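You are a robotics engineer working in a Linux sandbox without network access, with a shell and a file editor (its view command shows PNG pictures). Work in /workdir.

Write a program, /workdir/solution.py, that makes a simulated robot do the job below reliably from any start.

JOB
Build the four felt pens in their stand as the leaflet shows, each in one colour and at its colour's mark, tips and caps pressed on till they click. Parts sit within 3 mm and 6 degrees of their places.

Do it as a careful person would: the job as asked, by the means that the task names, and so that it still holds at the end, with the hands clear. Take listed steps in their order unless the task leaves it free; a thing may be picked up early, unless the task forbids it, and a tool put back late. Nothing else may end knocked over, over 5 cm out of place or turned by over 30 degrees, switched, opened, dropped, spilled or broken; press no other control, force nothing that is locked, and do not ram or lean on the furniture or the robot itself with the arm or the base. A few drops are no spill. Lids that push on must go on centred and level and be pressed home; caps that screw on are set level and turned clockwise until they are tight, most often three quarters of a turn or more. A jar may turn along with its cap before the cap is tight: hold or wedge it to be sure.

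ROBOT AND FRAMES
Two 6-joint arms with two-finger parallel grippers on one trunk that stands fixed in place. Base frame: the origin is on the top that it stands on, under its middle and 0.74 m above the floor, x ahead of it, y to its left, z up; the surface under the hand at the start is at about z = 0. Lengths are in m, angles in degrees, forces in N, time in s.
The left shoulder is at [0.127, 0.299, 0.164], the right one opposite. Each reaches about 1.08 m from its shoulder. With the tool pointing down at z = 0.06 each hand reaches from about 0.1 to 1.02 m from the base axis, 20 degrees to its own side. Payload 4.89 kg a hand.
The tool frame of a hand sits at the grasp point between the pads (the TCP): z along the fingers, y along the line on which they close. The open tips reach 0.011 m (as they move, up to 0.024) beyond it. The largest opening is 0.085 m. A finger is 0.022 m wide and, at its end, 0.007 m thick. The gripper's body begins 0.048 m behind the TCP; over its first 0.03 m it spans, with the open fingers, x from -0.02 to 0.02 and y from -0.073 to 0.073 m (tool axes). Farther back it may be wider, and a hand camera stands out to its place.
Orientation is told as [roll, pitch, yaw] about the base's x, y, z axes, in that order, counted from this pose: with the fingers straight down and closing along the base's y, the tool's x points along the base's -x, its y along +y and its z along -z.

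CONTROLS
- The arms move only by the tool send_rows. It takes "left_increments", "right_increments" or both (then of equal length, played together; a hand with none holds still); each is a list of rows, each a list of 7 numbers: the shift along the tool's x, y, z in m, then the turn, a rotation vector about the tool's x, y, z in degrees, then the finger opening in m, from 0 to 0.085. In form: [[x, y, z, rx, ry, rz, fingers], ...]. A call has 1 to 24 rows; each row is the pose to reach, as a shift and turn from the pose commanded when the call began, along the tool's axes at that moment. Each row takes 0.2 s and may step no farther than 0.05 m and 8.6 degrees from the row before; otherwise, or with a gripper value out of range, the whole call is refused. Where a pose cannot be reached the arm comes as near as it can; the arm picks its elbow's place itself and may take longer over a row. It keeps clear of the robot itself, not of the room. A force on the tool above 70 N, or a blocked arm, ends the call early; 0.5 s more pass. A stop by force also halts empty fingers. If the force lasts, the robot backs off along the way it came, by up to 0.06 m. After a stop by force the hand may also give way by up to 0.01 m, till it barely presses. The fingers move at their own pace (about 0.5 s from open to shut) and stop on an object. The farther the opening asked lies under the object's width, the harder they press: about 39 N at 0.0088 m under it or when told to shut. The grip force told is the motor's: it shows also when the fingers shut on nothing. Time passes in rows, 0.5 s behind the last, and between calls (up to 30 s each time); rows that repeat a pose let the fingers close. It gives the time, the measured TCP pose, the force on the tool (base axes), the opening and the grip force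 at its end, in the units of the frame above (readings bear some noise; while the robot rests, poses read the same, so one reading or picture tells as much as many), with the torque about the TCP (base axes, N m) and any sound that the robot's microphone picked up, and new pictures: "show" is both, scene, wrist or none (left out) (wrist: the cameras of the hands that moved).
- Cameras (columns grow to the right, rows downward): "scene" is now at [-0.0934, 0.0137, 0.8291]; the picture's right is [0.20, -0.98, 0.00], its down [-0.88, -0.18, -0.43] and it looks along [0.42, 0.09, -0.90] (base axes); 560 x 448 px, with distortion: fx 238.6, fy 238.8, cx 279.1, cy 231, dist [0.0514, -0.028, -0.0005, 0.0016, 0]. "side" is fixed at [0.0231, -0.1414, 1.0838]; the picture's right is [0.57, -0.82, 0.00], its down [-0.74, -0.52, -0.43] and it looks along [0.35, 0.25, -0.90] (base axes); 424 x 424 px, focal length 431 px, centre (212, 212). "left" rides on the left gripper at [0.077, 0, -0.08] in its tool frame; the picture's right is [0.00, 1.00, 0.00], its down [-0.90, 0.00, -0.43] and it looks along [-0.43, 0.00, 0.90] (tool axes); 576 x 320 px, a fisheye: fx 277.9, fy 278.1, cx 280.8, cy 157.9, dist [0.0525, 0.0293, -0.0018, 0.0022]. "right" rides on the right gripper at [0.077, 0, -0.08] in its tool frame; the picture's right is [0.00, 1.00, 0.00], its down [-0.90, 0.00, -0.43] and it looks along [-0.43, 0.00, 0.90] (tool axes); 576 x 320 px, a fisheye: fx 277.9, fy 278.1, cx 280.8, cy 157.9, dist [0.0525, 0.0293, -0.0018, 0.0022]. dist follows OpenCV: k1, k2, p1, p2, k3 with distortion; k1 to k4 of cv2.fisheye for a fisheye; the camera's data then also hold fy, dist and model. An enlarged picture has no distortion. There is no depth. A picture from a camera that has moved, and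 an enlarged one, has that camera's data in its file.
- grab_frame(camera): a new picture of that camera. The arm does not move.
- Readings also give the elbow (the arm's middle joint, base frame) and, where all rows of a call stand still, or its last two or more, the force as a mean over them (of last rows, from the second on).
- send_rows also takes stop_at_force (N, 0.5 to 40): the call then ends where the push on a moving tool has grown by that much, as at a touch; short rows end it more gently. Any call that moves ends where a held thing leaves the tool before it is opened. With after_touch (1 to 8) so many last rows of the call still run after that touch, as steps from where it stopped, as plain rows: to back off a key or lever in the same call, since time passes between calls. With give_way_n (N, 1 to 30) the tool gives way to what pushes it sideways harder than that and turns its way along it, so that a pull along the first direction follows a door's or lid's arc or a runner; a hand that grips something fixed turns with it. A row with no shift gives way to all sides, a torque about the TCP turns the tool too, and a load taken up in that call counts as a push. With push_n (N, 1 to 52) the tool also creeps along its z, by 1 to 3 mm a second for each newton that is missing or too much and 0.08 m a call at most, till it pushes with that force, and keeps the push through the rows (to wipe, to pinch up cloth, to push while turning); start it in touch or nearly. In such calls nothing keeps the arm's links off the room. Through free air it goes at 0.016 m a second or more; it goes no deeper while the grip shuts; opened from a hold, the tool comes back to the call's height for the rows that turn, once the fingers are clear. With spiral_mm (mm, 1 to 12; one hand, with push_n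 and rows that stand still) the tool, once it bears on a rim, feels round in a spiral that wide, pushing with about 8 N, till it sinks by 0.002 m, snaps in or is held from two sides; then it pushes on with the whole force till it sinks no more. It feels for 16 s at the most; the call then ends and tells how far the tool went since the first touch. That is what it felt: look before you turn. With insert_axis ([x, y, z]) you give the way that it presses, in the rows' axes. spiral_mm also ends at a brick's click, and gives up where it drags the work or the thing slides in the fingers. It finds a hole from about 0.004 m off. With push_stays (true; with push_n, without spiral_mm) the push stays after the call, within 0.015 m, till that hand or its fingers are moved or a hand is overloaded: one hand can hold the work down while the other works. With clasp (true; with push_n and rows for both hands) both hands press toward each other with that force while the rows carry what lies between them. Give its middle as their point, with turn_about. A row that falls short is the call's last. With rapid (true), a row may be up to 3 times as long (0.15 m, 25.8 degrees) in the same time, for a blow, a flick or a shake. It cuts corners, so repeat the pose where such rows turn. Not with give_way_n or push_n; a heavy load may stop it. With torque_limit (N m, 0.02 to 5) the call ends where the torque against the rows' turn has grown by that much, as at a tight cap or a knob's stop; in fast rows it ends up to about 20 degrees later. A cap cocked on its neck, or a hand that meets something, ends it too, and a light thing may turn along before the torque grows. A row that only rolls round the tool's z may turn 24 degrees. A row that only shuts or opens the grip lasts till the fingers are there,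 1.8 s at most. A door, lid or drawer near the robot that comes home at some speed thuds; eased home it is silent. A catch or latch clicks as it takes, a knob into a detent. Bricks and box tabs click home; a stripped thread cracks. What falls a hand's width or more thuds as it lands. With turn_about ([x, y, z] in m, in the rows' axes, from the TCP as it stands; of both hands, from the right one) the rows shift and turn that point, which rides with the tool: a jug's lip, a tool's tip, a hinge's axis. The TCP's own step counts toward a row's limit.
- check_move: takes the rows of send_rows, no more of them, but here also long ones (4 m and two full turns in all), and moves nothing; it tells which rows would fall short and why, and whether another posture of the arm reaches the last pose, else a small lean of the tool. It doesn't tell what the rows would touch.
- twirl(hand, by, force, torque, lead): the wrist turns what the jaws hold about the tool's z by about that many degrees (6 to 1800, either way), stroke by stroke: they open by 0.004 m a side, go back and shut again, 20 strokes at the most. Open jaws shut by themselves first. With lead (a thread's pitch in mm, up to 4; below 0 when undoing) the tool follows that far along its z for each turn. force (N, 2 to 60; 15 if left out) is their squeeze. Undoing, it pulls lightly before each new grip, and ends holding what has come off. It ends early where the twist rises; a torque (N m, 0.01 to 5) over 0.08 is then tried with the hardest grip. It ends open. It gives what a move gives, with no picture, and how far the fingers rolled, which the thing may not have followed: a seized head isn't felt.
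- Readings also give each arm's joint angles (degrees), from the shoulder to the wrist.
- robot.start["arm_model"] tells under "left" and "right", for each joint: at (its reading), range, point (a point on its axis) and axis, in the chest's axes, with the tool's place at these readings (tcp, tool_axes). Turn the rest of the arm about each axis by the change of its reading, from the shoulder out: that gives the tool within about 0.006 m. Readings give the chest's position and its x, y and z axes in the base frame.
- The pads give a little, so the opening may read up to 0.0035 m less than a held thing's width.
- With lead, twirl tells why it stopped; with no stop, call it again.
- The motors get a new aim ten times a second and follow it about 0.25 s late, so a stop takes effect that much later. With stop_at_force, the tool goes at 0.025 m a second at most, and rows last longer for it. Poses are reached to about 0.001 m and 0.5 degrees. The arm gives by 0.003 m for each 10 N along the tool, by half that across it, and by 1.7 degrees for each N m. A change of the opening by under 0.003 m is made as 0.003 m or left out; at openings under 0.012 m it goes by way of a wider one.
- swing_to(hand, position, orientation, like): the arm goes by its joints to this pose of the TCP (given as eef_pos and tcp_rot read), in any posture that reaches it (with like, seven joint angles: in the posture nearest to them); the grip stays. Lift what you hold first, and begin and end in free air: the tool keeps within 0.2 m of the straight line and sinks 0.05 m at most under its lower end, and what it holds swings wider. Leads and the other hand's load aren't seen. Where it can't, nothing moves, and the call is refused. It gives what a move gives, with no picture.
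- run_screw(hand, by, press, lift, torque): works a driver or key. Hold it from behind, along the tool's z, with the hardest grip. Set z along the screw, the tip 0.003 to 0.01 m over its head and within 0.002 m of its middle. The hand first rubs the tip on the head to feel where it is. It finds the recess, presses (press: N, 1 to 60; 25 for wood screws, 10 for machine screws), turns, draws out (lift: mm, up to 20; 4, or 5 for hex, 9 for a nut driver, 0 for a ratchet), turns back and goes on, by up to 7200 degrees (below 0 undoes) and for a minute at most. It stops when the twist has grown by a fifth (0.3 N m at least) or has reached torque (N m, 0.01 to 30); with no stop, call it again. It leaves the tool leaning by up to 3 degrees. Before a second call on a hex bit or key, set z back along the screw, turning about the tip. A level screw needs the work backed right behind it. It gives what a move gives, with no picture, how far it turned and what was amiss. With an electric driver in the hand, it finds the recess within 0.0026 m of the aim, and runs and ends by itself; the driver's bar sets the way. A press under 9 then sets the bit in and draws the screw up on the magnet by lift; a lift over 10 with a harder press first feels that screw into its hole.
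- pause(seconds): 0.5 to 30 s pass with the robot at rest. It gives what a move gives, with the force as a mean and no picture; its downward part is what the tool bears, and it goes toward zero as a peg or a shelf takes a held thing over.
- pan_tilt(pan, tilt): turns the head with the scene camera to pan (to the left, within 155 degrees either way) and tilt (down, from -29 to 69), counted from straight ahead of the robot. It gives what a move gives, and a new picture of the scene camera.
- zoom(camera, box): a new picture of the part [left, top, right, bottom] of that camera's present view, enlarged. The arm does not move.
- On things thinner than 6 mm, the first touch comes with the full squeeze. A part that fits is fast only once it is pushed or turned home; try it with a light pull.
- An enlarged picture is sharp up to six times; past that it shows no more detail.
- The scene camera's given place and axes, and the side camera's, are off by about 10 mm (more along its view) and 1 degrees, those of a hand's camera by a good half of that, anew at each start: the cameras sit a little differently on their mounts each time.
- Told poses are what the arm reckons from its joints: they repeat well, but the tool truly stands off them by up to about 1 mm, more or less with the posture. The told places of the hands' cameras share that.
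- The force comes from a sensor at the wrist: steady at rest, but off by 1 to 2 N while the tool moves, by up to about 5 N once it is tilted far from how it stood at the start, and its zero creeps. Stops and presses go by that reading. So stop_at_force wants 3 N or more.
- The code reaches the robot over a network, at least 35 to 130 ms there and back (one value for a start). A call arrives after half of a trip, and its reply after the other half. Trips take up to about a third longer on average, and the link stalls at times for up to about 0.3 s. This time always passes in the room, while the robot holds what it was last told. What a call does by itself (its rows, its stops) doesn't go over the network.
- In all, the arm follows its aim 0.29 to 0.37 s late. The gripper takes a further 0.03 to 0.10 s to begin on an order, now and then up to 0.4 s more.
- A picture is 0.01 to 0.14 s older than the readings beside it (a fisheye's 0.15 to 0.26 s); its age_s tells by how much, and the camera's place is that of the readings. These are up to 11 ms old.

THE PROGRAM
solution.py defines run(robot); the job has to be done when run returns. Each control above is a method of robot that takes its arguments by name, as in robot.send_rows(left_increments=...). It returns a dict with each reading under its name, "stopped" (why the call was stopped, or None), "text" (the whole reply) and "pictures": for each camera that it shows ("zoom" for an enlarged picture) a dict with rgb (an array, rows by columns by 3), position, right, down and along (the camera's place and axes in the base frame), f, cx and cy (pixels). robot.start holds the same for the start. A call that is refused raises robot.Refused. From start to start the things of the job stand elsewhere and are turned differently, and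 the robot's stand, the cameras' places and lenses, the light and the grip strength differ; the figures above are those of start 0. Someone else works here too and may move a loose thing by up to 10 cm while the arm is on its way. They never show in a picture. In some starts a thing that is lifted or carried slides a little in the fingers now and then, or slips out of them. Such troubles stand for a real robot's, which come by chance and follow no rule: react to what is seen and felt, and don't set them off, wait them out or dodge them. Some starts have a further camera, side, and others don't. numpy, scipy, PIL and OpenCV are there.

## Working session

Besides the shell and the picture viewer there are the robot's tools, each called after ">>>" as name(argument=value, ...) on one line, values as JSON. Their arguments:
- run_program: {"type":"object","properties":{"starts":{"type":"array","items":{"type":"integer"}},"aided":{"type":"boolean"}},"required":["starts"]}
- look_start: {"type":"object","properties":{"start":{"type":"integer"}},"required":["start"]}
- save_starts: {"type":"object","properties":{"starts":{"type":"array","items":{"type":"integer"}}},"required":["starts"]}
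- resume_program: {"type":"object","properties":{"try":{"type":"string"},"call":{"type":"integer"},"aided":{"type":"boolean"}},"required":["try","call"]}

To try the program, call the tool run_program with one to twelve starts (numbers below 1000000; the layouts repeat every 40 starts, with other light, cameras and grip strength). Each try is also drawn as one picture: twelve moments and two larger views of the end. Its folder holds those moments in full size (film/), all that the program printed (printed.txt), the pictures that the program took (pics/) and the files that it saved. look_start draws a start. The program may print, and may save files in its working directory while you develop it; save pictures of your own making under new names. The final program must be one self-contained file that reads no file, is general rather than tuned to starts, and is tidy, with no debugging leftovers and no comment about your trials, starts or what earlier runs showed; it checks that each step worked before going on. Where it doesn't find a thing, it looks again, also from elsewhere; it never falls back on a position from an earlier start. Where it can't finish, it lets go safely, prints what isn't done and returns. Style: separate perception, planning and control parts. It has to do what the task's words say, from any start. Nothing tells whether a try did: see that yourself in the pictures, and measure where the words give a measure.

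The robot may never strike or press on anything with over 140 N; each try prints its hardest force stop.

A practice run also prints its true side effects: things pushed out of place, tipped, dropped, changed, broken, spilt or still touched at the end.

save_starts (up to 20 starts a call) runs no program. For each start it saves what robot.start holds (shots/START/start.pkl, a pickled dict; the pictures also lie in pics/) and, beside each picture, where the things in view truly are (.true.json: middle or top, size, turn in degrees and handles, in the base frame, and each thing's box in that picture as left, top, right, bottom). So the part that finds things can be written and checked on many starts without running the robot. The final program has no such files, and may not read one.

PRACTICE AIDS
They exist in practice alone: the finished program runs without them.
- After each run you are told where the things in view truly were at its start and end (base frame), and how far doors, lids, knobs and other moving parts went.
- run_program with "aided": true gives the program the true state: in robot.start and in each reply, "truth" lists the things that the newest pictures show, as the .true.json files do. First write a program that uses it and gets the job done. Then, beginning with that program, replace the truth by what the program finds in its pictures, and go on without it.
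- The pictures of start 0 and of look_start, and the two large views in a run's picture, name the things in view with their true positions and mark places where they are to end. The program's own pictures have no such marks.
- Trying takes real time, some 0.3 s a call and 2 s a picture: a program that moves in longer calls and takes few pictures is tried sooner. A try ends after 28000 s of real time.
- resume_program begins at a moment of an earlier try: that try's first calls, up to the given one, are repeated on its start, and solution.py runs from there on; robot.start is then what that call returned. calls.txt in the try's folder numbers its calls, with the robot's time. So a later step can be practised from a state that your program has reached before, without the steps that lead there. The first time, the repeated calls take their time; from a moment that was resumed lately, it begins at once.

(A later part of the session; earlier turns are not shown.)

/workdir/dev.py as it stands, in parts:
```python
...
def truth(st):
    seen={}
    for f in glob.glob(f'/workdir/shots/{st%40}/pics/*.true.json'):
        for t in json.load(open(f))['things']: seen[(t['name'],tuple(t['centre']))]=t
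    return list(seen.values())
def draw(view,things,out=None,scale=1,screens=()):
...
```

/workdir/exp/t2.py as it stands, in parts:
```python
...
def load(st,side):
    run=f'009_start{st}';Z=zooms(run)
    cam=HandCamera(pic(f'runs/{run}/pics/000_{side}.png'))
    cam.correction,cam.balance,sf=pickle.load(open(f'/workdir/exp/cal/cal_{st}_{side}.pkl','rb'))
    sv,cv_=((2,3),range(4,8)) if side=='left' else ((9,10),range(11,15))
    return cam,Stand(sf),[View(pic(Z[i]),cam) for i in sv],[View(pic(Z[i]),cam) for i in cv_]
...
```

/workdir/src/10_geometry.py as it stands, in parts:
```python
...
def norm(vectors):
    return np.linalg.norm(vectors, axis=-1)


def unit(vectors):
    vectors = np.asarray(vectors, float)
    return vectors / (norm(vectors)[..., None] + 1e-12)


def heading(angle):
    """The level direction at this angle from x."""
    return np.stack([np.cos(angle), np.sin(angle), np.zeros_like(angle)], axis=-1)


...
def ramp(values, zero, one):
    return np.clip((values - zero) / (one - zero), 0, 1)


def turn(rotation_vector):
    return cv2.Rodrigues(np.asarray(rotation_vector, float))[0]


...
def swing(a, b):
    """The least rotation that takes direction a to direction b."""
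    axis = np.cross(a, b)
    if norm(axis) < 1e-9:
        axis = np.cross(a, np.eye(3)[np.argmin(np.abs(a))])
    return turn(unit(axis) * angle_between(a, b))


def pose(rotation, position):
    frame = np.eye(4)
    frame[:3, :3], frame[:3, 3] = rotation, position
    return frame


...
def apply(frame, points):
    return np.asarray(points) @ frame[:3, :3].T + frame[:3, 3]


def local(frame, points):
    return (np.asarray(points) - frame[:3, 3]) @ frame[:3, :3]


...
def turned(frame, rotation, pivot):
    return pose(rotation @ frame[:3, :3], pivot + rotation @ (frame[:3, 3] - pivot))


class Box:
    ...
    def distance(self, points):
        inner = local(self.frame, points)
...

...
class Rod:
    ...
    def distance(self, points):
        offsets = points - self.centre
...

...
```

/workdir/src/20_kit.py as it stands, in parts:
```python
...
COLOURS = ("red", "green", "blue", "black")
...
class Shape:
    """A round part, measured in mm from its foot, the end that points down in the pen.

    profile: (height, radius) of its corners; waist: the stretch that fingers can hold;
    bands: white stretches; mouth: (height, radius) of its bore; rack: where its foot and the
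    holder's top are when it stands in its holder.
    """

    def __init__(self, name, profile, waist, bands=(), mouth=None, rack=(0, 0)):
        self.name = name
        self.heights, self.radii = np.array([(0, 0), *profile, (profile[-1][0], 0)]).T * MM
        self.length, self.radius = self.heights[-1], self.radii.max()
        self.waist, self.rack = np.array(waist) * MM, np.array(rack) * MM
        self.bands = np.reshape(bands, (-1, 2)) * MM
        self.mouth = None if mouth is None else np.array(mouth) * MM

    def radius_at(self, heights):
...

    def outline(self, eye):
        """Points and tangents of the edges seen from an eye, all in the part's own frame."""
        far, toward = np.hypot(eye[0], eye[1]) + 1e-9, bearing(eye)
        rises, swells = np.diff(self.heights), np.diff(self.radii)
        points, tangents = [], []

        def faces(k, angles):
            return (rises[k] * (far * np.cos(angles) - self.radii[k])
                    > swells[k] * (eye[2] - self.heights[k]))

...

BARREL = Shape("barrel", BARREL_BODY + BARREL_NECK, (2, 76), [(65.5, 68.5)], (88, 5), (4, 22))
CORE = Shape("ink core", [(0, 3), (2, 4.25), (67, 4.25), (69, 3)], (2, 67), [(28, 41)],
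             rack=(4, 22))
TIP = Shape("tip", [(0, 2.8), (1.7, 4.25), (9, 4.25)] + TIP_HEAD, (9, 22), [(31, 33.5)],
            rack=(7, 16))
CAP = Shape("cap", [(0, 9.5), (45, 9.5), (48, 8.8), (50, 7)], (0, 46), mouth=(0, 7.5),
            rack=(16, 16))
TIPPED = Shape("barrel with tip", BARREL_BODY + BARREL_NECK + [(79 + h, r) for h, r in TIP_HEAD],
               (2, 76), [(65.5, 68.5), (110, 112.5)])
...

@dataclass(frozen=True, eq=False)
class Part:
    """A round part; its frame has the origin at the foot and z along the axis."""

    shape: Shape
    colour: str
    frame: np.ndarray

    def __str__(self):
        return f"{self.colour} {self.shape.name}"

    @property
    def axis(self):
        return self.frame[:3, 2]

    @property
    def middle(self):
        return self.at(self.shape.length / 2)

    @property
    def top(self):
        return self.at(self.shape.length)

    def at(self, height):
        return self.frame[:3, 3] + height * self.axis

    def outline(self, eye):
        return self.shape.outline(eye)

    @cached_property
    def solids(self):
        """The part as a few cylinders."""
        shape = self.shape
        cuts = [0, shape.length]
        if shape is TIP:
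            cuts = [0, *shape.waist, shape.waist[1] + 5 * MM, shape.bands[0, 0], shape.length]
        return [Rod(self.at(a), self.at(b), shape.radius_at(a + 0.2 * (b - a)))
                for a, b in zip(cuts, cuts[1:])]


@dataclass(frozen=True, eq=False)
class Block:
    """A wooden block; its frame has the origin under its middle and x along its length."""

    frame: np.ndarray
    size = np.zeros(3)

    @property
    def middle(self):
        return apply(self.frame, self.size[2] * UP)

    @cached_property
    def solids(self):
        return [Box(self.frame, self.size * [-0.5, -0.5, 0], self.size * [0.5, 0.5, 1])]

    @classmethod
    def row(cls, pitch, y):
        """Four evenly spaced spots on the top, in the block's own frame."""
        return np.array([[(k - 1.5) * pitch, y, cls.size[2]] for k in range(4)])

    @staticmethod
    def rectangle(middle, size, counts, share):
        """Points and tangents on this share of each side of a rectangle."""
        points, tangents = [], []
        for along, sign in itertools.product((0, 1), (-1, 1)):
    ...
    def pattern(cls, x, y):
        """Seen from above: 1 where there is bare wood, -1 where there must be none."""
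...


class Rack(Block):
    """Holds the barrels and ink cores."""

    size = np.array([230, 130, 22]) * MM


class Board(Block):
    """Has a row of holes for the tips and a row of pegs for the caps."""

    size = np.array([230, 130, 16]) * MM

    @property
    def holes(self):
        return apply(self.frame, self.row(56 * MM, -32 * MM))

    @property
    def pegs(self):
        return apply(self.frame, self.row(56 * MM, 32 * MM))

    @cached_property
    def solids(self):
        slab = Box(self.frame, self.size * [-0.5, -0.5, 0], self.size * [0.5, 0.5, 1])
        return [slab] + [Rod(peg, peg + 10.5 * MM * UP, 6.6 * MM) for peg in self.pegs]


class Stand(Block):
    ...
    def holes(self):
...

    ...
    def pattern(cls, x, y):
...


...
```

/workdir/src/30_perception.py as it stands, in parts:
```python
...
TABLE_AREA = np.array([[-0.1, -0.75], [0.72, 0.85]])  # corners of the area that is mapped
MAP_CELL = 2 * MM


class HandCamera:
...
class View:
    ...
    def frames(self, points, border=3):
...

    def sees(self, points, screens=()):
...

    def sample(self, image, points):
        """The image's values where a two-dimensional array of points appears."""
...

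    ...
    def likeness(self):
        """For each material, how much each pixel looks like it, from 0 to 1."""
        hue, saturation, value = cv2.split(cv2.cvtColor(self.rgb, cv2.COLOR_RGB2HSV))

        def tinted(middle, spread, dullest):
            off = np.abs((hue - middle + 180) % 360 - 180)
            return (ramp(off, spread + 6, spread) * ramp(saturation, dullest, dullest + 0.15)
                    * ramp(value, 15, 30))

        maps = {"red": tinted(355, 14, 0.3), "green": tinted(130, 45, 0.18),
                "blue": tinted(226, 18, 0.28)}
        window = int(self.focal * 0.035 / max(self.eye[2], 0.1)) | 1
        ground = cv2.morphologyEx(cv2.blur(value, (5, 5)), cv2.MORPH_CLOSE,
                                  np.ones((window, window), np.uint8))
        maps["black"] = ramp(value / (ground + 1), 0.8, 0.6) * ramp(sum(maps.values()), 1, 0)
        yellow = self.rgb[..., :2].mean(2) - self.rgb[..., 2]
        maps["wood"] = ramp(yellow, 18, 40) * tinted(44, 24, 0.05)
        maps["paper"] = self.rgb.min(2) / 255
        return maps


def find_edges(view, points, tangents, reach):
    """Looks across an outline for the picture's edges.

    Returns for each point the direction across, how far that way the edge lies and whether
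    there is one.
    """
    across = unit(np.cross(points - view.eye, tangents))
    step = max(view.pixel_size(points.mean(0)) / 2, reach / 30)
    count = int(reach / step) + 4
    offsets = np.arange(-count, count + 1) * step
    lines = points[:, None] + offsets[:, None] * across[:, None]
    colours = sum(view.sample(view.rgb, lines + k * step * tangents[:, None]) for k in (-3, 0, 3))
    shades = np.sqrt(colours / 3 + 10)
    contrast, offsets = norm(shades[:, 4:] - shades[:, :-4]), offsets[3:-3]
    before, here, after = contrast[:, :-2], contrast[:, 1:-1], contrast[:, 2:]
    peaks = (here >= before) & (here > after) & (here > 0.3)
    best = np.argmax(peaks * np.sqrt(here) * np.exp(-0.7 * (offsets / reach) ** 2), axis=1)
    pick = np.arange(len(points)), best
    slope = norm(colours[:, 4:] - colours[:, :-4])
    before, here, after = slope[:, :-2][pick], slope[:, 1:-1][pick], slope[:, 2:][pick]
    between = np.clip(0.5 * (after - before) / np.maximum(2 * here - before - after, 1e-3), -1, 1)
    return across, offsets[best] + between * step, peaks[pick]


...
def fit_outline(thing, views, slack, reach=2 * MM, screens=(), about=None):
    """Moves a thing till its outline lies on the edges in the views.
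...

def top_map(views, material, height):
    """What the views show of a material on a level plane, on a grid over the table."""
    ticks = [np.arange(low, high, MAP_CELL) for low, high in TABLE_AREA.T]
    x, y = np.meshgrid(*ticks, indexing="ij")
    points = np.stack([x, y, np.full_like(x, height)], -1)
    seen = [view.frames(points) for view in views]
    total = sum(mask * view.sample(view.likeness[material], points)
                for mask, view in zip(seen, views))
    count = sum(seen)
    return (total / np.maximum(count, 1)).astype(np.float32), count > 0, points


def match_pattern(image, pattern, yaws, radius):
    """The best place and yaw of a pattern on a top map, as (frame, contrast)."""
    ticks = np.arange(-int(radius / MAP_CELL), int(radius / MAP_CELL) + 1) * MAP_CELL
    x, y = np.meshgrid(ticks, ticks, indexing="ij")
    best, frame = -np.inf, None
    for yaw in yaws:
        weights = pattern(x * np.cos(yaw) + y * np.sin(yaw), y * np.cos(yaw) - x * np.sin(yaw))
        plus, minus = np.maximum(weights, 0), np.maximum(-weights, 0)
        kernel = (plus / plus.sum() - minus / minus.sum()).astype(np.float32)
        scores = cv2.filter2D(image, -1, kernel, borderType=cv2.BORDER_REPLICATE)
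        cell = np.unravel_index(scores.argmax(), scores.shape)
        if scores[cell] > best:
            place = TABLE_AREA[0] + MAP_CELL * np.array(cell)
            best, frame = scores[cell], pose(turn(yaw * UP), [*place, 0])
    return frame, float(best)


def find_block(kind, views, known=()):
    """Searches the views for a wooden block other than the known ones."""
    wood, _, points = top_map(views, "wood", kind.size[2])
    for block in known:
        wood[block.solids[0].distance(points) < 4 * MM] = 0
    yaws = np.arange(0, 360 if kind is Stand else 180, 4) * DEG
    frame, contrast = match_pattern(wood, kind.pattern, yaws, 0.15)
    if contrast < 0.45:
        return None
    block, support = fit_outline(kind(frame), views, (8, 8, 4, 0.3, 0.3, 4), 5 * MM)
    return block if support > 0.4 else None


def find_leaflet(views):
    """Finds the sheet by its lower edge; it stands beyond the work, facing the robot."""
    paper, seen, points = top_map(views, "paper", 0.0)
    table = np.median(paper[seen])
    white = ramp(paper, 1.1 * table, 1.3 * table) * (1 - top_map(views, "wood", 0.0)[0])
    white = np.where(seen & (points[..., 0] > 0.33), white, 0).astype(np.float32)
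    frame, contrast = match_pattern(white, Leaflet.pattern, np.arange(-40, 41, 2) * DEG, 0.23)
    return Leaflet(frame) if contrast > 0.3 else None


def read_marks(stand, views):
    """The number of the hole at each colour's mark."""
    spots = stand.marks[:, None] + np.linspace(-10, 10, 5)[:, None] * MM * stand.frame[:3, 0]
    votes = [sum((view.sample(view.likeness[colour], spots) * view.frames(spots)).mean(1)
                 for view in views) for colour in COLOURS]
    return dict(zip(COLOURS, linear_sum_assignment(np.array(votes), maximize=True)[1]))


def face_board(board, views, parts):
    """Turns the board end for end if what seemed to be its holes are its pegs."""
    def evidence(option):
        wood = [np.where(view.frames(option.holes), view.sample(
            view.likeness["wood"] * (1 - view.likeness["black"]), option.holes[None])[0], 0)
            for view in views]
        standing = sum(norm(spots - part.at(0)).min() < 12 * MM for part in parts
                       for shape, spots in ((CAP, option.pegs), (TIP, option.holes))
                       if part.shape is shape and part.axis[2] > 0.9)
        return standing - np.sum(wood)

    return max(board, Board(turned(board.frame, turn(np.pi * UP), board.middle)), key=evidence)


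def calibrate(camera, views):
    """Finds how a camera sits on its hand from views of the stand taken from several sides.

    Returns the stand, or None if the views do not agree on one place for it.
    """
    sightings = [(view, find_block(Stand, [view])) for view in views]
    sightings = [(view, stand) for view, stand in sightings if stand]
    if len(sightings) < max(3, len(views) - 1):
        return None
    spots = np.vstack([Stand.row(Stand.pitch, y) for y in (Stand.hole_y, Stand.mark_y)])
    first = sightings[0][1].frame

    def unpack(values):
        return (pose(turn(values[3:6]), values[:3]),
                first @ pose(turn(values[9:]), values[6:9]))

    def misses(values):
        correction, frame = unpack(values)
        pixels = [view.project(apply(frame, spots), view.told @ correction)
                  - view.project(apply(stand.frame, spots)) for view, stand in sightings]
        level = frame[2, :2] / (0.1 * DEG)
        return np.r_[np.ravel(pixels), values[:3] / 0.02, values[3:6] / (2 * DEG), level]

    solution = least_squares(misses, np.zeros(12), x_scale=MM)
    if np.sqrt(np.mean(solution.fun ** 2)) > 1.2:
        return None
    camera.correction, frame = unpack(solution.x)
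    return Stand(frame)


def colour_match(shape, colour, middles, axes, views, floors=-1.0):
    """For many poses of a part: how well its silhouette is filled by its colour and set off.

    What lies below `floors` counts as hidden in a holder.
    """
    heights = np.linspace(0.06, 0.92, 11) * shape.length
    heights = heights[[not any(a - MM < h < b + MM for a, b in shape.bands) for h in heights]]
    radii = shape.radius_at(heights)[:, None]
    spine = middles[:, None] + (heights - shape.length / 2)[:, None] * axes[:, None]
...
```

View /tmp/a.png

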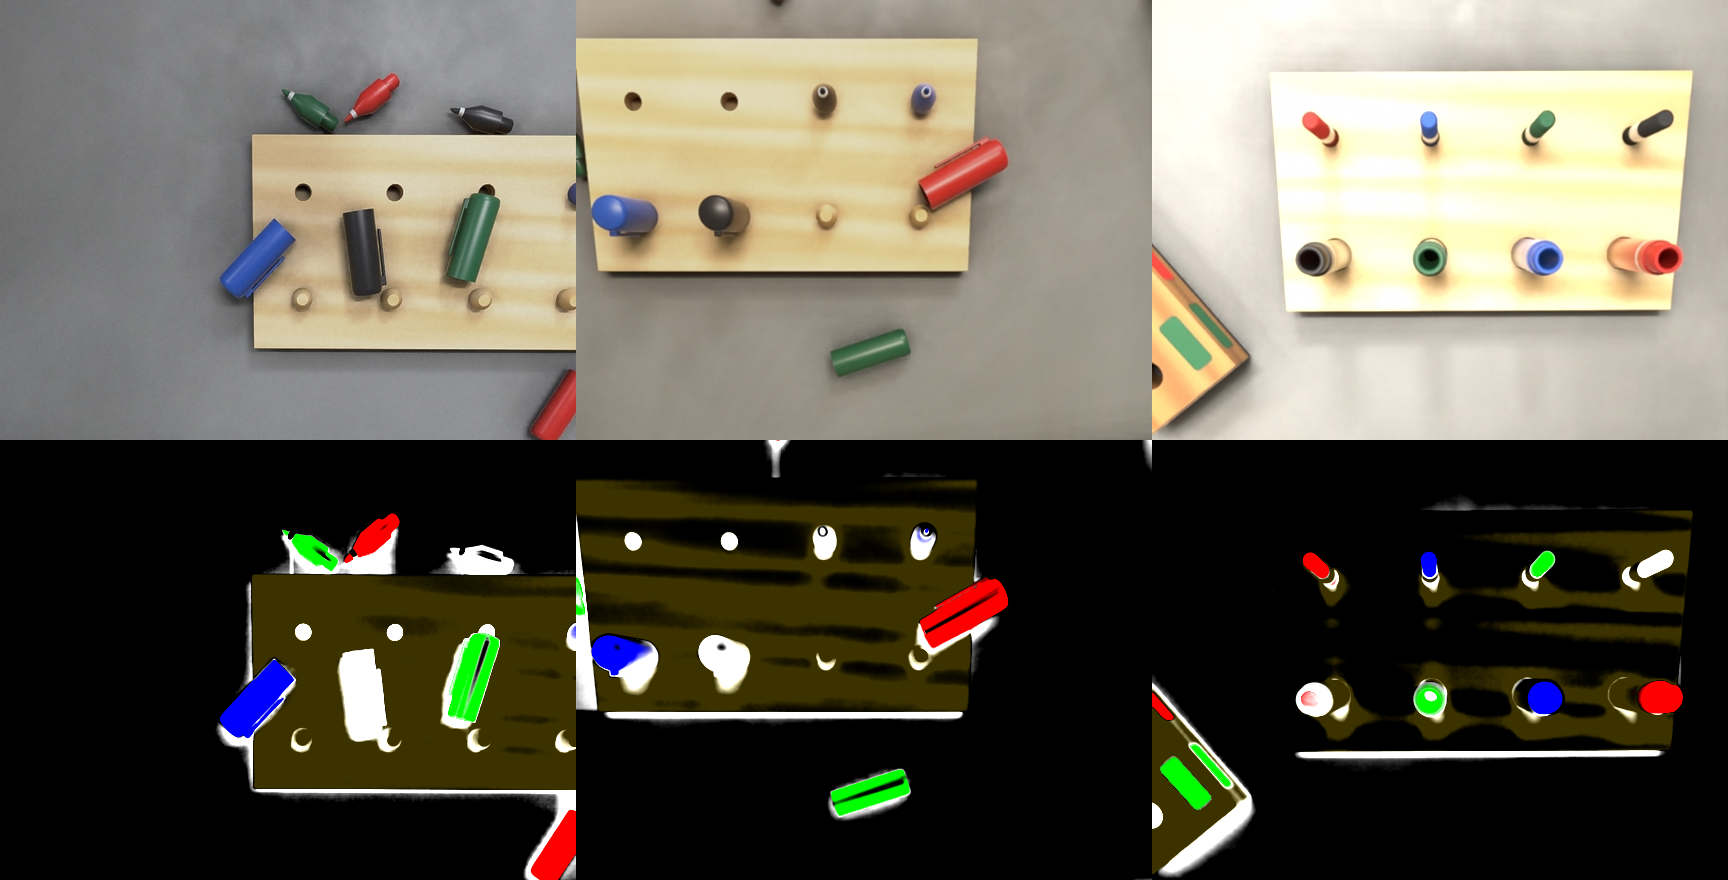

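```bash
cd /workdir && python - <<'EOF'
p='src/30_perception.py';s=open(p).read()
i=s.index('def colour_match')
s=s[:i]+'''def is_supported(shape, middles, axes, blocks, slack=3 * MM):
    """For many poses of a lying part: whether both its halves rest on something."""
    heights = np.linspace(0, shape.length, 11)
    under = unit(axes * axes[:, 2:] - UP)[:, None] * shape.radius_at(heights)[:, None]
    belly = middles[:, None] + (heights - shape.length / 2)[:, None] * axes[:, None] + under
    gaps = belly[..., 2] - ground_height(belly, blocks, -2 * MM)
    reach = belly[..., 2] - ground_height(belly, blocks, 3 * MM)
    return (gaps.min(1) > -slack) & (np.maximum(reach[:, :6].min(1), reach[:, 5:].min(1)) < slack)


def contour_match(shape, middles, axes, view):
    """For many poses of a part: how much of its rough contour lies near edges of the picture."""
    sight = unit(middles - view.eye)
    side = unit(np.cross(sight, axes))
    ahead, steep = np.cross(side, sight), np.abs((sight * axes).sum(1))[:, None]
    flank = np.sqrt(1 - np.minimum(steep ** 2, 1)) * shape.length / 9
    marks = [(middles + (height - shape.length / 2) * axes + sign * shape.radius_at(height) * side,
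              sign * side * flank)
             for height in np.linspace(0.06, 0.9, 9) * shape.length for sign in (-1, 1)]
    for (sign, radius), angle in itertools.product(zip((-1, 1), shape.radii[[2, -3]]),
                                                   np.arange(18, 180, 36) * DEG):
        across, out = np.cos(angle) * side, sign * np.sin(angle) * ahead
        marks.append((middles + sign * shape.length / 2 * axes + radius * (across + steep * out),
                      radius * (steep * across + out)))
    points, normals = (np.stack(half, 1) for half in zip(*marks))
    inner, outer = (points + sign * 1.5 * MM * unit(normals) for sign in (-1, 1))
    contrast = norm(view.sample(view.shades, inner) - view.sample(view.shades, outer))
    evidence = ramp(contrast, 0.5, 3.5) * (0.3 + 0.7 * view.sample(view.likeness["plastic"], inner))
    return (evidence * norm(normals)).sum(1) / norm(normals).sum(1)


def rough_scores(shape, middles, axes, views):
    """How well many poses of a part match the views that show them."""
    spine = middles[:, None] + np.linspace(-0.35, 0.2, 4)[:, None] * shape.length * axes[:, None]
    total, count = np.zeros(len(middles)), np.full(len(middles), 0.1)
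    for view in views:
        shown = view.frames(spine).all(1) & view.sees(middles)
        filled = shown & (view.sample(view.likeness["plastic"], spine).mean(1) > 0.7)
        if filled.any():
            total[filled] += contour_match(shape, middles[filled], axes[filled], view)
        count += shown
    return total / count


def loose_guesses(shape, views, blocks, count):
    """The most promising distinct poses of parts of this shape outside their holders."""
    level = heading(np.arange(0, 360, 10) * DEG)
    leaning = np.vstack([unit(level + slope * UP) for slope in (-0.58, 0.58)])
    rests = [(top + shape.radius, level) for top in (0, *(block.size[2] for block in blocks))]
    rests += [(0.02, leaning), (shape.length / 2, np.array([UP, -UP]))]
    found = [np.zeros((0, 7))]
    for height, directions in rests:
        plastic, _, points = top_map(views, "plastic", height)
        cells = points[cv2.erode(plastic, np.ones((2, 2), np.uint8)) > 0.7]
        cells = cells[(height - ground_height(cells, blocks, 4 * MM) < shape.length / 2 + MM)
                      & (height > ground_height(cells, blocks, -4 * MM))]
        for batch in np.array_split(cells, len(cells) // 400 + 1):
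            middles = np.repeat(batch, len(directions), axis=0)
            axes = np.tile(directions, (len(batch), 1))
            keep = is_supported(shape, middles, axes, blocks) | (np.abs(axes[:, 2]) > 0.9)
            if keep.any():
                scores = rough_scores(shape, middles[keep], axes[keep], views)
                found.append(np.c_[scores, middles[keep], axes[keep]][scores > 0.4])
    found, guesses = np.vstack(found), []
    while len(found) and len(guesses) < count:
        middle, axis = found[found[:, 0].argmax(), 1:].reshape(2, 3)
        guesses.append(Part(shape, "", pose(swing(UP, axis), middle - axis * shape.length / 2)))
        found = found[(norm(found[:, 1:4] - middle) > 0.4 * shape.length)
                      | (found[:, 4:] @ axis < -0.5)]
    return guesses


def surface_samples(part, view, screens):
    """Points on the coloured surface of a part that face the camera."""
    points, normals = part.shape.surface
    points, normals = apply(part.frame, points), normals @ part.frame[:3, :3].T
    return points[((unit(view.eye - points) * normals).sum(1) > 0.4) & view.sees(points, screens)]


def read_colour(part, views, screens):
    """The name of a part's colour, and the share of its surface that looks like plastic."""
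    samples = [np.zeros((0, 4))]
    for view in views:
        points = surface_samples(part, view, screens)[None]
        if points.size:
            samples.append(np.c_[view.sample(view.rgb, points)[0],
                                 view.sample(view.likeness["plastic"], points)[0]])
    samples = np.vstack(samples)
    if len(samples) < 8:
        return "", 0.0
    return name_colour(np.median(samples[:, :3], axis=0)), float(samples[:, 3].mean())


def name_colour(rgb):
    red, green, blue = rgb / (rgb.sum() + 1)
    LOG.append(rgb)
    leads = (red - max(green, blue) - 0.17, green - max(red, blue) - 0.03,
             blue - max(red, green) - 0.06, 0)
    return COLOURS[int(np.argmax(leads))]
LOG=[]


def refine_part(part, views, blocks):
    """Fits a resting part to the views; returns it, coloured, and a trust from 0 to 1."""
    screens = [block.solids[0] for block in blocks]
    slack = (3, 3, 1, 1.5, 1.5, 1) if part.upright else (3, 3, 2, 8, 8, 8)
    part, support = fit_outline(part, views, slack, 2 * MM, screens)
    colour, plastic = read_colour(part, views, screens)
    rests = part.upright or is_supported(part.shape, part.middle[None], part.axis[None], blocks)[0]
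    trust = support * ramp(plastic, 0.2, 0.7) * (1 if rests else 0.85)
    return replace(part, colour=colour), float(trust)


def find_parts(shapes, views, blocks, known=()):
    """Searches the views for parts that lie about or stand in a holder, the surest first.

    `known` are solids of things that are not to be taken for such parts.
    """
    guesses = [part for block in blocks for part in block.slots if part.shape in shapes]
    for shape in shapes:
        guesses += loose_guesses(shape, views, blocks, 20)
    guesses = [part for part in guesses if all(solid.distance(part.middle) > 0 for solid in known)]
    parts = []
    for part, trust in sorted((refine_part(part, views, blocks) for part in guesses),
                              key=lambda result: -result[1]):
        if trust > LEAST_TRUST and not any(part.overlaps(other) for other, _ in parts):
            parts.append((part, trust))
    return parts
'''
s=s.replace('MAP_CELL = 2 * MM\n','MAP_CELL = 2 * MM\nLEAST_TRUST = 0.35\n')
a=s.index('        maps = {"red": tinted');b=s.index('def find_edges')
s=s[:a]+'''        coloured = tinted(355, 14, 0.3) + tinted(130, 45, 0.18) + tinted(226, 18, 0.25)
        window = int(self.focal * 0.035 / max(self.eye[2], 0.1)) | 1
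        dark = ramp(value / (fill_gaps(cv2.blur(value, (5, 5)), window) + 1), 0.75, 0.55)
        yellow = self.rgb[..., :2].mean(2) - self.rgb[..., 2]
        glare = ramp(self.raw[..., :2].min(2), 240, 250)
        return {"plastic": fill_gaps(np.maximum(coloured, dark), window // 8 | 1),
                "wood": np.maximum(ramp(yellow, 18, 40) * tinted(44, 24, 0.05), 0.8 * glare),
                "paper": self.rgb.min(2) / 255}

    @cached_property
    def shades(self):
        """The picture on a scale that makes edges in the dark count as much as bright ones."""
        return np.sqrt(self.rgb + 10)


def fill_gaps(image, width):
    return cv2.morphologyEx(image, cv2.MORPH_CLOSE, np.ones((width, width), np.uint8))


'''+s[b:]
s=s.replace('''    return across, offsets[best] + between * step, peaks[pick]''','''    return across, offsets[best] + between * step, strength''')
s=s.replace('''    slope = norm(colours''','''    strength = peaks[pick] * ramp(here[pick], 0.2, 0.7)
    slope = norm(colours''').replace('(here > 0.3)','(here > 0.25)').replace('''and whether
    there is one.''','''and how clear
    it is, from 0 to 1.''')
a=s.index('def top_map');b=s.index('def find_block')
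s=s[:a]+'''def top_map(views, material, height):
    """What the views show of a material on a level plane: (map, seen cells, their points)."""
    rays = [(view.eye, view.rays(view.size * [[0, 0], [0, 1], [1, 0], [1, 1]])) for view in views]
    corners = np.vstack([eye + ray * eye[2] / np.maximum(-ray[:, 2:], 0.1) for eye, ray in rays])
    area = np.clip([corners.min(0)[:2], corners.max(0)[:2]], *TABLE_AREA)
    ticks = [np.arange(low - 0.01, high + 0.01, MAP_CELL) for low, high in area.T]
    x, y = np.meshgrid(*ticks, indexing="ij")
    points = np.stack([x, y, np.full_like(x, height)], -1)
    seen = [view.frames(points) for view in views]
    total = sum(mask * view.sample(view.likeness[material], points)
                for mask, view in zip(seen, views))
    count = sum(seen)
    return (total / np.maximum(count, 1)).astype(np.float32), count > 0, points


def match_pattern(image, points, pattern, yaws, radius):
    """The best place and yaw of a pattern on a top map, as (frame, contrast)."""
    ticks = np.arange(-int(radius / MAP_CELL), int(radius / MAP_CELL) + 1) * MAP_CELL
    x, y = np.meshgrid(ticks, ticks, indexing="ij")
    best, frame = -np.inf, None
    for yaw in yaws:
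        weights = pattern(x * np.cos(yaw) + y * np.sin(yaw), y * np.cos(yaw) - x * np.sin(yaw))
        plus, minus = np.maximum(weights, 0), np.maximum(-weights, 0)
        kernel = (plus / plus.sum() - minus / minus.sum()).astype(np.float32)
        scores = cv2.filter2D(image, -1, kernel, borderType=cv2.BORDER_REPLICATE)
        cell = np.unravel_index(scores.argmax(), scores.shape)
        if scores[cell] > best:
            best, frame = scores[cell], pose(turn(yaw * UP), points[cell] * [1, 1, 0])
    return frame, float(best)


'''+s[b:]
s=s.replace('match_pattern(wood, kind','match_pattern(wood, points, kind').replace('''match_pattern(white, Leaflet.pattern, np.arange(-40, 41, 2) * DEG, 0.23)''','''match_pattern(white, points, Leaflet.pattern, np.arange(-40, 41, 2) * DEG,
                                    0.23)''')
a=s.index('def read_marks');b=s.index('def calibrate')
s=s[:a]+'''def read_marks(stand, views):
    """The number of the hole at each colour's mark."""
    spots = stand.marks[:, None] + np.linspace(-10, 10, 5)[:, None] * MM * stand.frame[:3, 0]
    seen = sum((view.sample(view.rgb, spots) * view.frames(spots)[..., None]).sum(1)
               for view in views)
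    tints = np.c_[seen / seen.sum(1, keepdims=True), np.zeros(4)]
    return dict(zip(COLOURS, linear_sum_assignment(tints.T, maximize=True)[1]))


def face_board(board, views, parts):
    """Turns the board end for end if what seemed to be its holes are its pegs."""
    def evidence(option):
        brightness = [view.sample(view.likeness["paper"], option.holes[None])[0][
            view.frames(option.holes)] for view in views]
        standing = sum(norm(spots - part.at(0)).min() < 12 * MM for part in parts
                       for shape, spots in ((CAP, option.pegs), (TIP, option.holes))
                       if part.shape is shape and part.upright)
        return standing - np.mean(np.concatenate([[0.5], *brightness]))

    return max(board, Board(turned(board.frame, turn(np.pi * UP), board.middle)), key=evidence)


'''+s[b:]
open(p,'w').write(s)

p='src/20_kit.py';s=open(p).read()
s=s.replace('''    bands: white stretches; mouth: (height, radius) of its bore; rack: where its foot and the
    holder's top are when it stands in its holder.''','''    bands: white stretches; mouth: (height, radius) of its bore; sunk: how deep it stands in
    its holder.''').replace('mouth=None, rack=(0, 0)','mouth=None, sunk=0').replace('self.waist, self.rack = np.array(waist) * MM, np.array(rack) * MM','self.waist, self.sunk = np.array(waist) * MM, sunk * MM')
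s=s.replace('(88, 5), (4, 22))','(88, 5), 18)').replace('rack=(4, 22)','sunk=18').replace(''',
            rack=(7, 16)''',', sunk=9').replace(''',
            rack=(16, 16)''','')
s=s.replace('''    def outline(self, eye):
        """Points and tangents of the edges seen''','''    @cached_property
    def surface(self):
        """Points and normals spread over the coloured surface."""
        around = heading(np.linspace(0, 2 * np.pi, 16, endpoint=False))
        points, normals = [], []
        for k, (rise, swell) in enumerate(zip(np.diff(self.heights), np.diff(self.radii))):
            count = int(np.hypot(rise, swell) / (2.5 * MM)) + 1
            for share in (np.arange(count) + 0.5) / count:
                height, radius = self.heights[k] + share * rise, self.radii[k] + share * swell
                if not any(low - MM < height < high + MM for low, high in self.bands):
                    points.append(radius * around + height * UP)
                    normals.append(unit(rise * around - swell * UP))
        return np.vstack(points), np.vstack(normals)

    def outline(self, eye):
        """Points and tangents of the edges seen''')
s=s.replace('''    def at(self, height):''','''    @property
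    def upright(self):
        return abs(self.axis[2]) > 0.95

    def overlaps(self, other):
        spine = np.array([self.at(share * self.shape.length) for share in (0.15, 0.4, 0.6, 0.8)])
        return any(solid.distance(spine).min() < 0 for solid in other.solids)

    def at(self, height):''')
s=s.replace('''    size = np.zeros(3)
''','''    size = np.zeros(3)
    holds = ()
''').replace('''    @classmethod
    def row(cls''','''    @property
    def slots(self):
        """Each kind of part that it holds, standing in each of its places."""
        spots = apply(self.frame, np.vstack([self.row(56 * MM, y * MM) for y in (-32, 32)]))
        return [Part(shape, "", pose(np.eye(3), spot - shape.sunk * UP))
                for shape in self.holds for spot in spots]

    @classmethod
    def row(cls''').replace('''[230, 130, 22]) * MM
''','''[230, 130, 22]) * MM
    holds = (BARREL, CORE)
''').replace('''[230, 130, 16]) * MM
''','''[230, 130, 16]) * MM
    holds = (TIP, CAP)
''').replace('''@dataclass(frozen=True, eq=False)
class Leaflet''','''def ground_height(points, blocks, margin=0.0):
    """The height of the table or block under each point; blocks count as wider by `margin`."""
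    height = np.zeros(np.shape(points)[:-1])
    for block in blocks:
        over = (np.abs(local(block.frame, points)) < block.size / 2 + margin)[..., :2].all(-1)
        height = np.maximum(height, over * block.size[2])
    return height


@dataclass(frozen=True, eq=False)
class Leaflet''')
open(p,'w').write(s)
EOF
cat > exp/t3.py <<'EOF'
import sys;sys.path.insert(0,'/workdir');sys.path.insert(0,'/workdir/exp')
from t2 import *
NAMES={BARREL:'felt pen barrel',CORE:'ink core',TIP:'felt pen tip',CAP:'felt pen cap'}
for st in map(int,sys.argv[1:]):
    T=truth(st);ims=[]
    for side,K,shapes in (('left',Rack,(BARREL,CORE)),('right',Board,(CAP,TIP))):
        cam,stand,V,C=load(st,side);t0=time.time()
        b=find_block(K,V,[stand]);lf=find_leaflet(V+C)
        H=b.solids[:1] if b else []
        res=find_parts(shapes,V,[x for x in (b,stand) if x],lf.solids if lf else [])
        for sh in shapes:
            out=f'{st} {sh.name[:3]}'
            for p,tr in res:
                if p.shape is not sh: continue
                e=min((p.middle-t['centre'] for t in T if t['name']==NAMES[sh]),key=norm)*1e3
                read_colour(p,V,H);c=LOG[-1]/LOG[-1].sum()
                if tr>.55: open('/tmp/cols.txt','a').write(f'{p.colour} {c[0]-max(c[1:]):.3f} {c[1]-max(c[0],c[2]):.3f} {c[2]-max(c[:2]):.3f}\n')
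                out+=f' |{p.colour[:3]} {tr:.2f} {norm(e):.0f}'
            print(out,end='   ')
        print(f'{time.time()-t0:.0f}s')
        ims+=[draw(v,[p for p,_ in res]+[b],screens=H) for v in V]
    cv2.imwrite(f'/tmp/f{st}.png',np.vstack([np.hstack(ims[:2]),np.hstack(ims[2:])]))
EOF
cat > exp/t3.sh <<'EOF'
rm -f /tmp/cols.txt;(python exp/t3.py 1 2 4 5 6 7 > /tmp/o1 &  python exp/t3.py 10 11 12 14 15 17 > /tmp/o2; wait); cat /tmp/o1 /tmp/o2
python - <<'E'
import numpy as np
L=[l.split() for l in open('/tmp/cols.txt')]
for c in ('red','green','blue','black'):
    a=np.array([l[1:] for l in L if l[0]==c],float);print(c,len(a),a.min(0),a.max(0))
E
EOF
sh exp/t3.sh
```

```text
1 bar |bla 0.87 4 |gre 0.79 1 |blu 0.74 5 |red 0.69 2   1 ink |red 0.92 2 |gre 0.79 6 |blu 0.78 2 |bla 0.65 3   2s
1 cap |red 0.84 2 |gre 0.79 1 |blu 0.75 55 |bla 0.58 3   1 tip |red 0.90 2 |blu 0.84 2 |bla 0.60 2 |gre 0.51 3 |bla 0.41 55 |gre 0.36 154   3s
2 bar |blu 0.91 4 |red 0.87 1 |bla 0.77 4 |bla 0.75 122 |gre 0.71 1   2 ink |bla 0.95 4 |gre 0.92 4 |red 0.83 4 |blu 0.80 1 |red 0.43 68   2s
2 cap |red 0.88 1 |blu 0.79 63 |bla 0.68 1 |gre 0.61 3   2 tip |red 0.90 1 |blu 0.89 1 |bla 0.89 2 |gre 0.85 0   3s
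4 bar |red 0.94 4 |blu 0.85 0 |bla 0.81 4 |gre 0.81 0   4 ink |bla 0.93 5 |gre 0.89 1 |red 0.84 1 |blu 0.79 1 |bla 0.75 106 |bla 0.70 106   2s
4 cap |blu 0.72 61 |gre 0.62 2 |red 0.61 1 |bla 0.41 2   4 tip |gre 0.87 1 |bla 0.86 1 |red 0.84 1 |blu 0.60 1 |blu 0.51 191 |bla 0.42 138 |bla 0.41 71 |blu 0.37 17 |blu 0.37 187   3s
5 bar |red 0.89 4 |bla 0.79 4 |blu 0.66 3 |gre 0.59 2   5 ink |bla 0.87 5 |gre 0.84 2 |blu 0.77 6 |red 0.77 2 |bla 0.66 193 |bla 0.44 218   2s
5 cap |gre 0.69 2 |blu 0.62 66 |bla 0.61 1 |red 0.58 2   5 tip |blu 0.78 1 |bla 0.76 3 |blu 0.65 176 |red 0.59 3 |bla 0.47 182   3s
6 bar |red 0.92 2 |blu 0.92 4 |gre 0.81 1 |bla 0.74 1   6 ink |bla 0.94 5 |gre 0.89 1 |red 0.87 4 |blu 0.84 2 |gre 0.53 105 |red 0.51 66 |bla 0.36 126   2s
6 cap |blu 0.87 84 |red 0.86 0 |gre 0.78 2 |bla 0.63 2   6 tip |bla 0.88 1 |red 0.85 2 |blu 0.76 1 |bla 0.63 96 |bla 0.39 58   3s
7 bar |bla 0.85 4 |red 0.76 2 |blu 0.73 4 |gre 0.63 2   7 ink |bla 0.77 3 |gre 0.73 4 |blu 0.72 3 |red 0.71 3 |bla 0.62 133 |bla 0.46 9   2s
7 cap |red 0.83 1 |bla 0.75 1 |gre 0.65 2 |blu 0.64 47   7 tip |gre 0.94 1 |blu 0.90 1 |red 0.89 0 |bla 0.63 2 |blu 0.36 183   3s
10 bar |bla 0.91 4 |gre 0.63 5 |blu 0.53 2 |red 0.52 4   10 ink |red 0.93 5 |gre 0.74 153 |gre 0.64 7 |bla 0.63 8 |blu 0.53 1 |blu 0.52 7 |gre 0.45 3 |bla 0.44 163   2s
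10 cap |blu 0.66 51 |gre 0.54 2 |red 0.49 1 |bla 0.48 4 |blu 0.45 123   10 tip |gre 0.92 2 |red 0.70 2 |bla 0.60 2 |bla 0.42 61 |red 0.38 21 |bla 0.38 140   3s
11 bar |bla 0.86 4 |blu 0.76 5 |gre 0.71 5 |red 0.61 2   11 ink |red 0.85 5 |blu 0.72 5 |bla 0.71 4 |gre 0.62 2   2s
11 cap |blu 0.93 143 |red 0.65 1 |gre 0.62 2 |bla 0.50 4   11 tip |bla 0.75 2 |red 0.73 2 |bla 0.58 103 |bla 0.49 93 |gre 0.46 4 |blu 0.44 2 |red 0.43 166 |blu 0.40 200 |bla 0.39 49   3s
12 bar |red 0.89 1 |bla 0.76 2 |blu 0.74 4 |gre 0.70 4   12 ink |bla 0.92 5 |gre 0.81 56 |red 0.74 2 |blu 0.74 55 |bla 0.68 172 |bla 0.54 144 |bla 0.53 180   2s
12 cap |bla 0.85 1 |red 0.85 1 |blu 0.76 1 |gre 0.59 56 |gre 0.57 2   12 tip |blu 0.84 1 |bla 0.83 1 |gre 0.61 20 |red 0.57 4 |red 0.37 57   3s
14 bar |red 0.88 2 |blu 0.86 4 |gre 0.86 1 |bla 0.77 1   14 ink |bla 0.92 5 |blu 0.91 2 |gre 0.84 1 |red 0.81 2 |bla 0.50 113 |bla 0.46 144 |bla 0.39 127   2s
14 cap |blu 0.69 50 |bla 0.62 2 |red 0.59 1 |gre 0.58 4   14 tip |bla 0.78 1 |blu 0.73 2 |red 0.69 1 |gre 0.66 1 |bla 0.35 18   3s
15 bar |gre 0.94 4 |bla 0.87 4 |blu 0.80 1 |red 0.76 2   15 ink |red 0.94 5 |bla 0.84 3 |blu 0.82 5 |gre 0.73 5 |bla 0.63 140 |bla 0.50 70 |red 0.46 202   2s
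15 cap |blu 0.83 76 |bla 0.76 1 |red 0.73 2 |gre 0.62 2 |blu 0.47 184 |bla 0.45 174   15 tip |red 0.83 1 |blu 0.69 8 |bla 0.65 3 |bla 0.39 221 |gre 0.37 206   3s
17 bar |gre 0.88 5 |bla 0.78 4 |blu 0.58 1 |red 0.56 3   17 ink |blu 0.90 5 |red 0.87 5 |bla 0.76 5 |gre 0.68 4 |bla 0.50 131 |bla 0.44 184 |bla 0.40 180 |bla 0.40 155   2s
17 cap |red 0.93 2 |blu 0.83 70 |bla 0.77 2 |gre 0.52 2   17 tip |red 0.75 2 |blu 0.58 3 |bla 0.58 2 |gre 0.55 4 |blu 0.37 146 |bla 0.37 196   3s
red 46 [ 0.277 -0.512 -0.539] [ 0.512 -0.277 -0.291]
green 43 [-0.183  0.054 -0.154] [-0.054  0.154 -0.067]
blue 45 [-0.38  -0.276  0.082] [-0.082 -0.085  0.276]
black 54 [-0.014 -0.067 -0.136] [ 0.067 -0.004  0.013]
```

```bash
cd /workdir && python - <<'EOF'
import cv2,numpy as np
ims=[cv2.imread(f'/tmp/f{s}.png')[576+40:576+440] for s in (10,11,5)]
cv2.imwrite('/tmp/a.png',cv2.resize(np.vstack(ims),None,fx=1.4,fy=1.4,interpolation=cv2.INTER_CUBIC))
EOF
ls runs/00[3-8]_start0/pics/*zoom.png | awk -F/ '{printf "%s/%s ", substr($2,1,3), substr($4,1,3)}'; cat exp/cal0.json | head -c 600
```

```text
003/008 003/012 003/017 003/021 003/024 003/031 003/034 003/039 003/043 003/046 003/053 003/056 003/060 003/064 003/067 004/076 004/080 004/084 004/087 004/091 004/094 004/100 004/104 004/107 004/108 004/117 004/118 004/121 004/122 004/124 005/034 005/044 005/063 005/078 005/085 005/086 005/088 005/089 005/092 005/108 006/048 006/054 006/060 006/066 006/072 006/073 006/077 006/082 007/083 007/112 007/118 007/120 007/123 007/128 007/157 007/166 007/168 008/084 008/109 008/111 008/114 008/136 008/146 {"L": [0.0006251299665688149, -0.0024472111488952094, 0.00017619243341455038, 0.008913203027542964, 0.0005593783391032966, -0.005132426584456837], "R": [-0.0028880623594943005, -0.005216818177082064, 0.0021272210967712177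, -0.006870745564466053, 5.5388605342326774e-05, 0.004909114741623015]}
```

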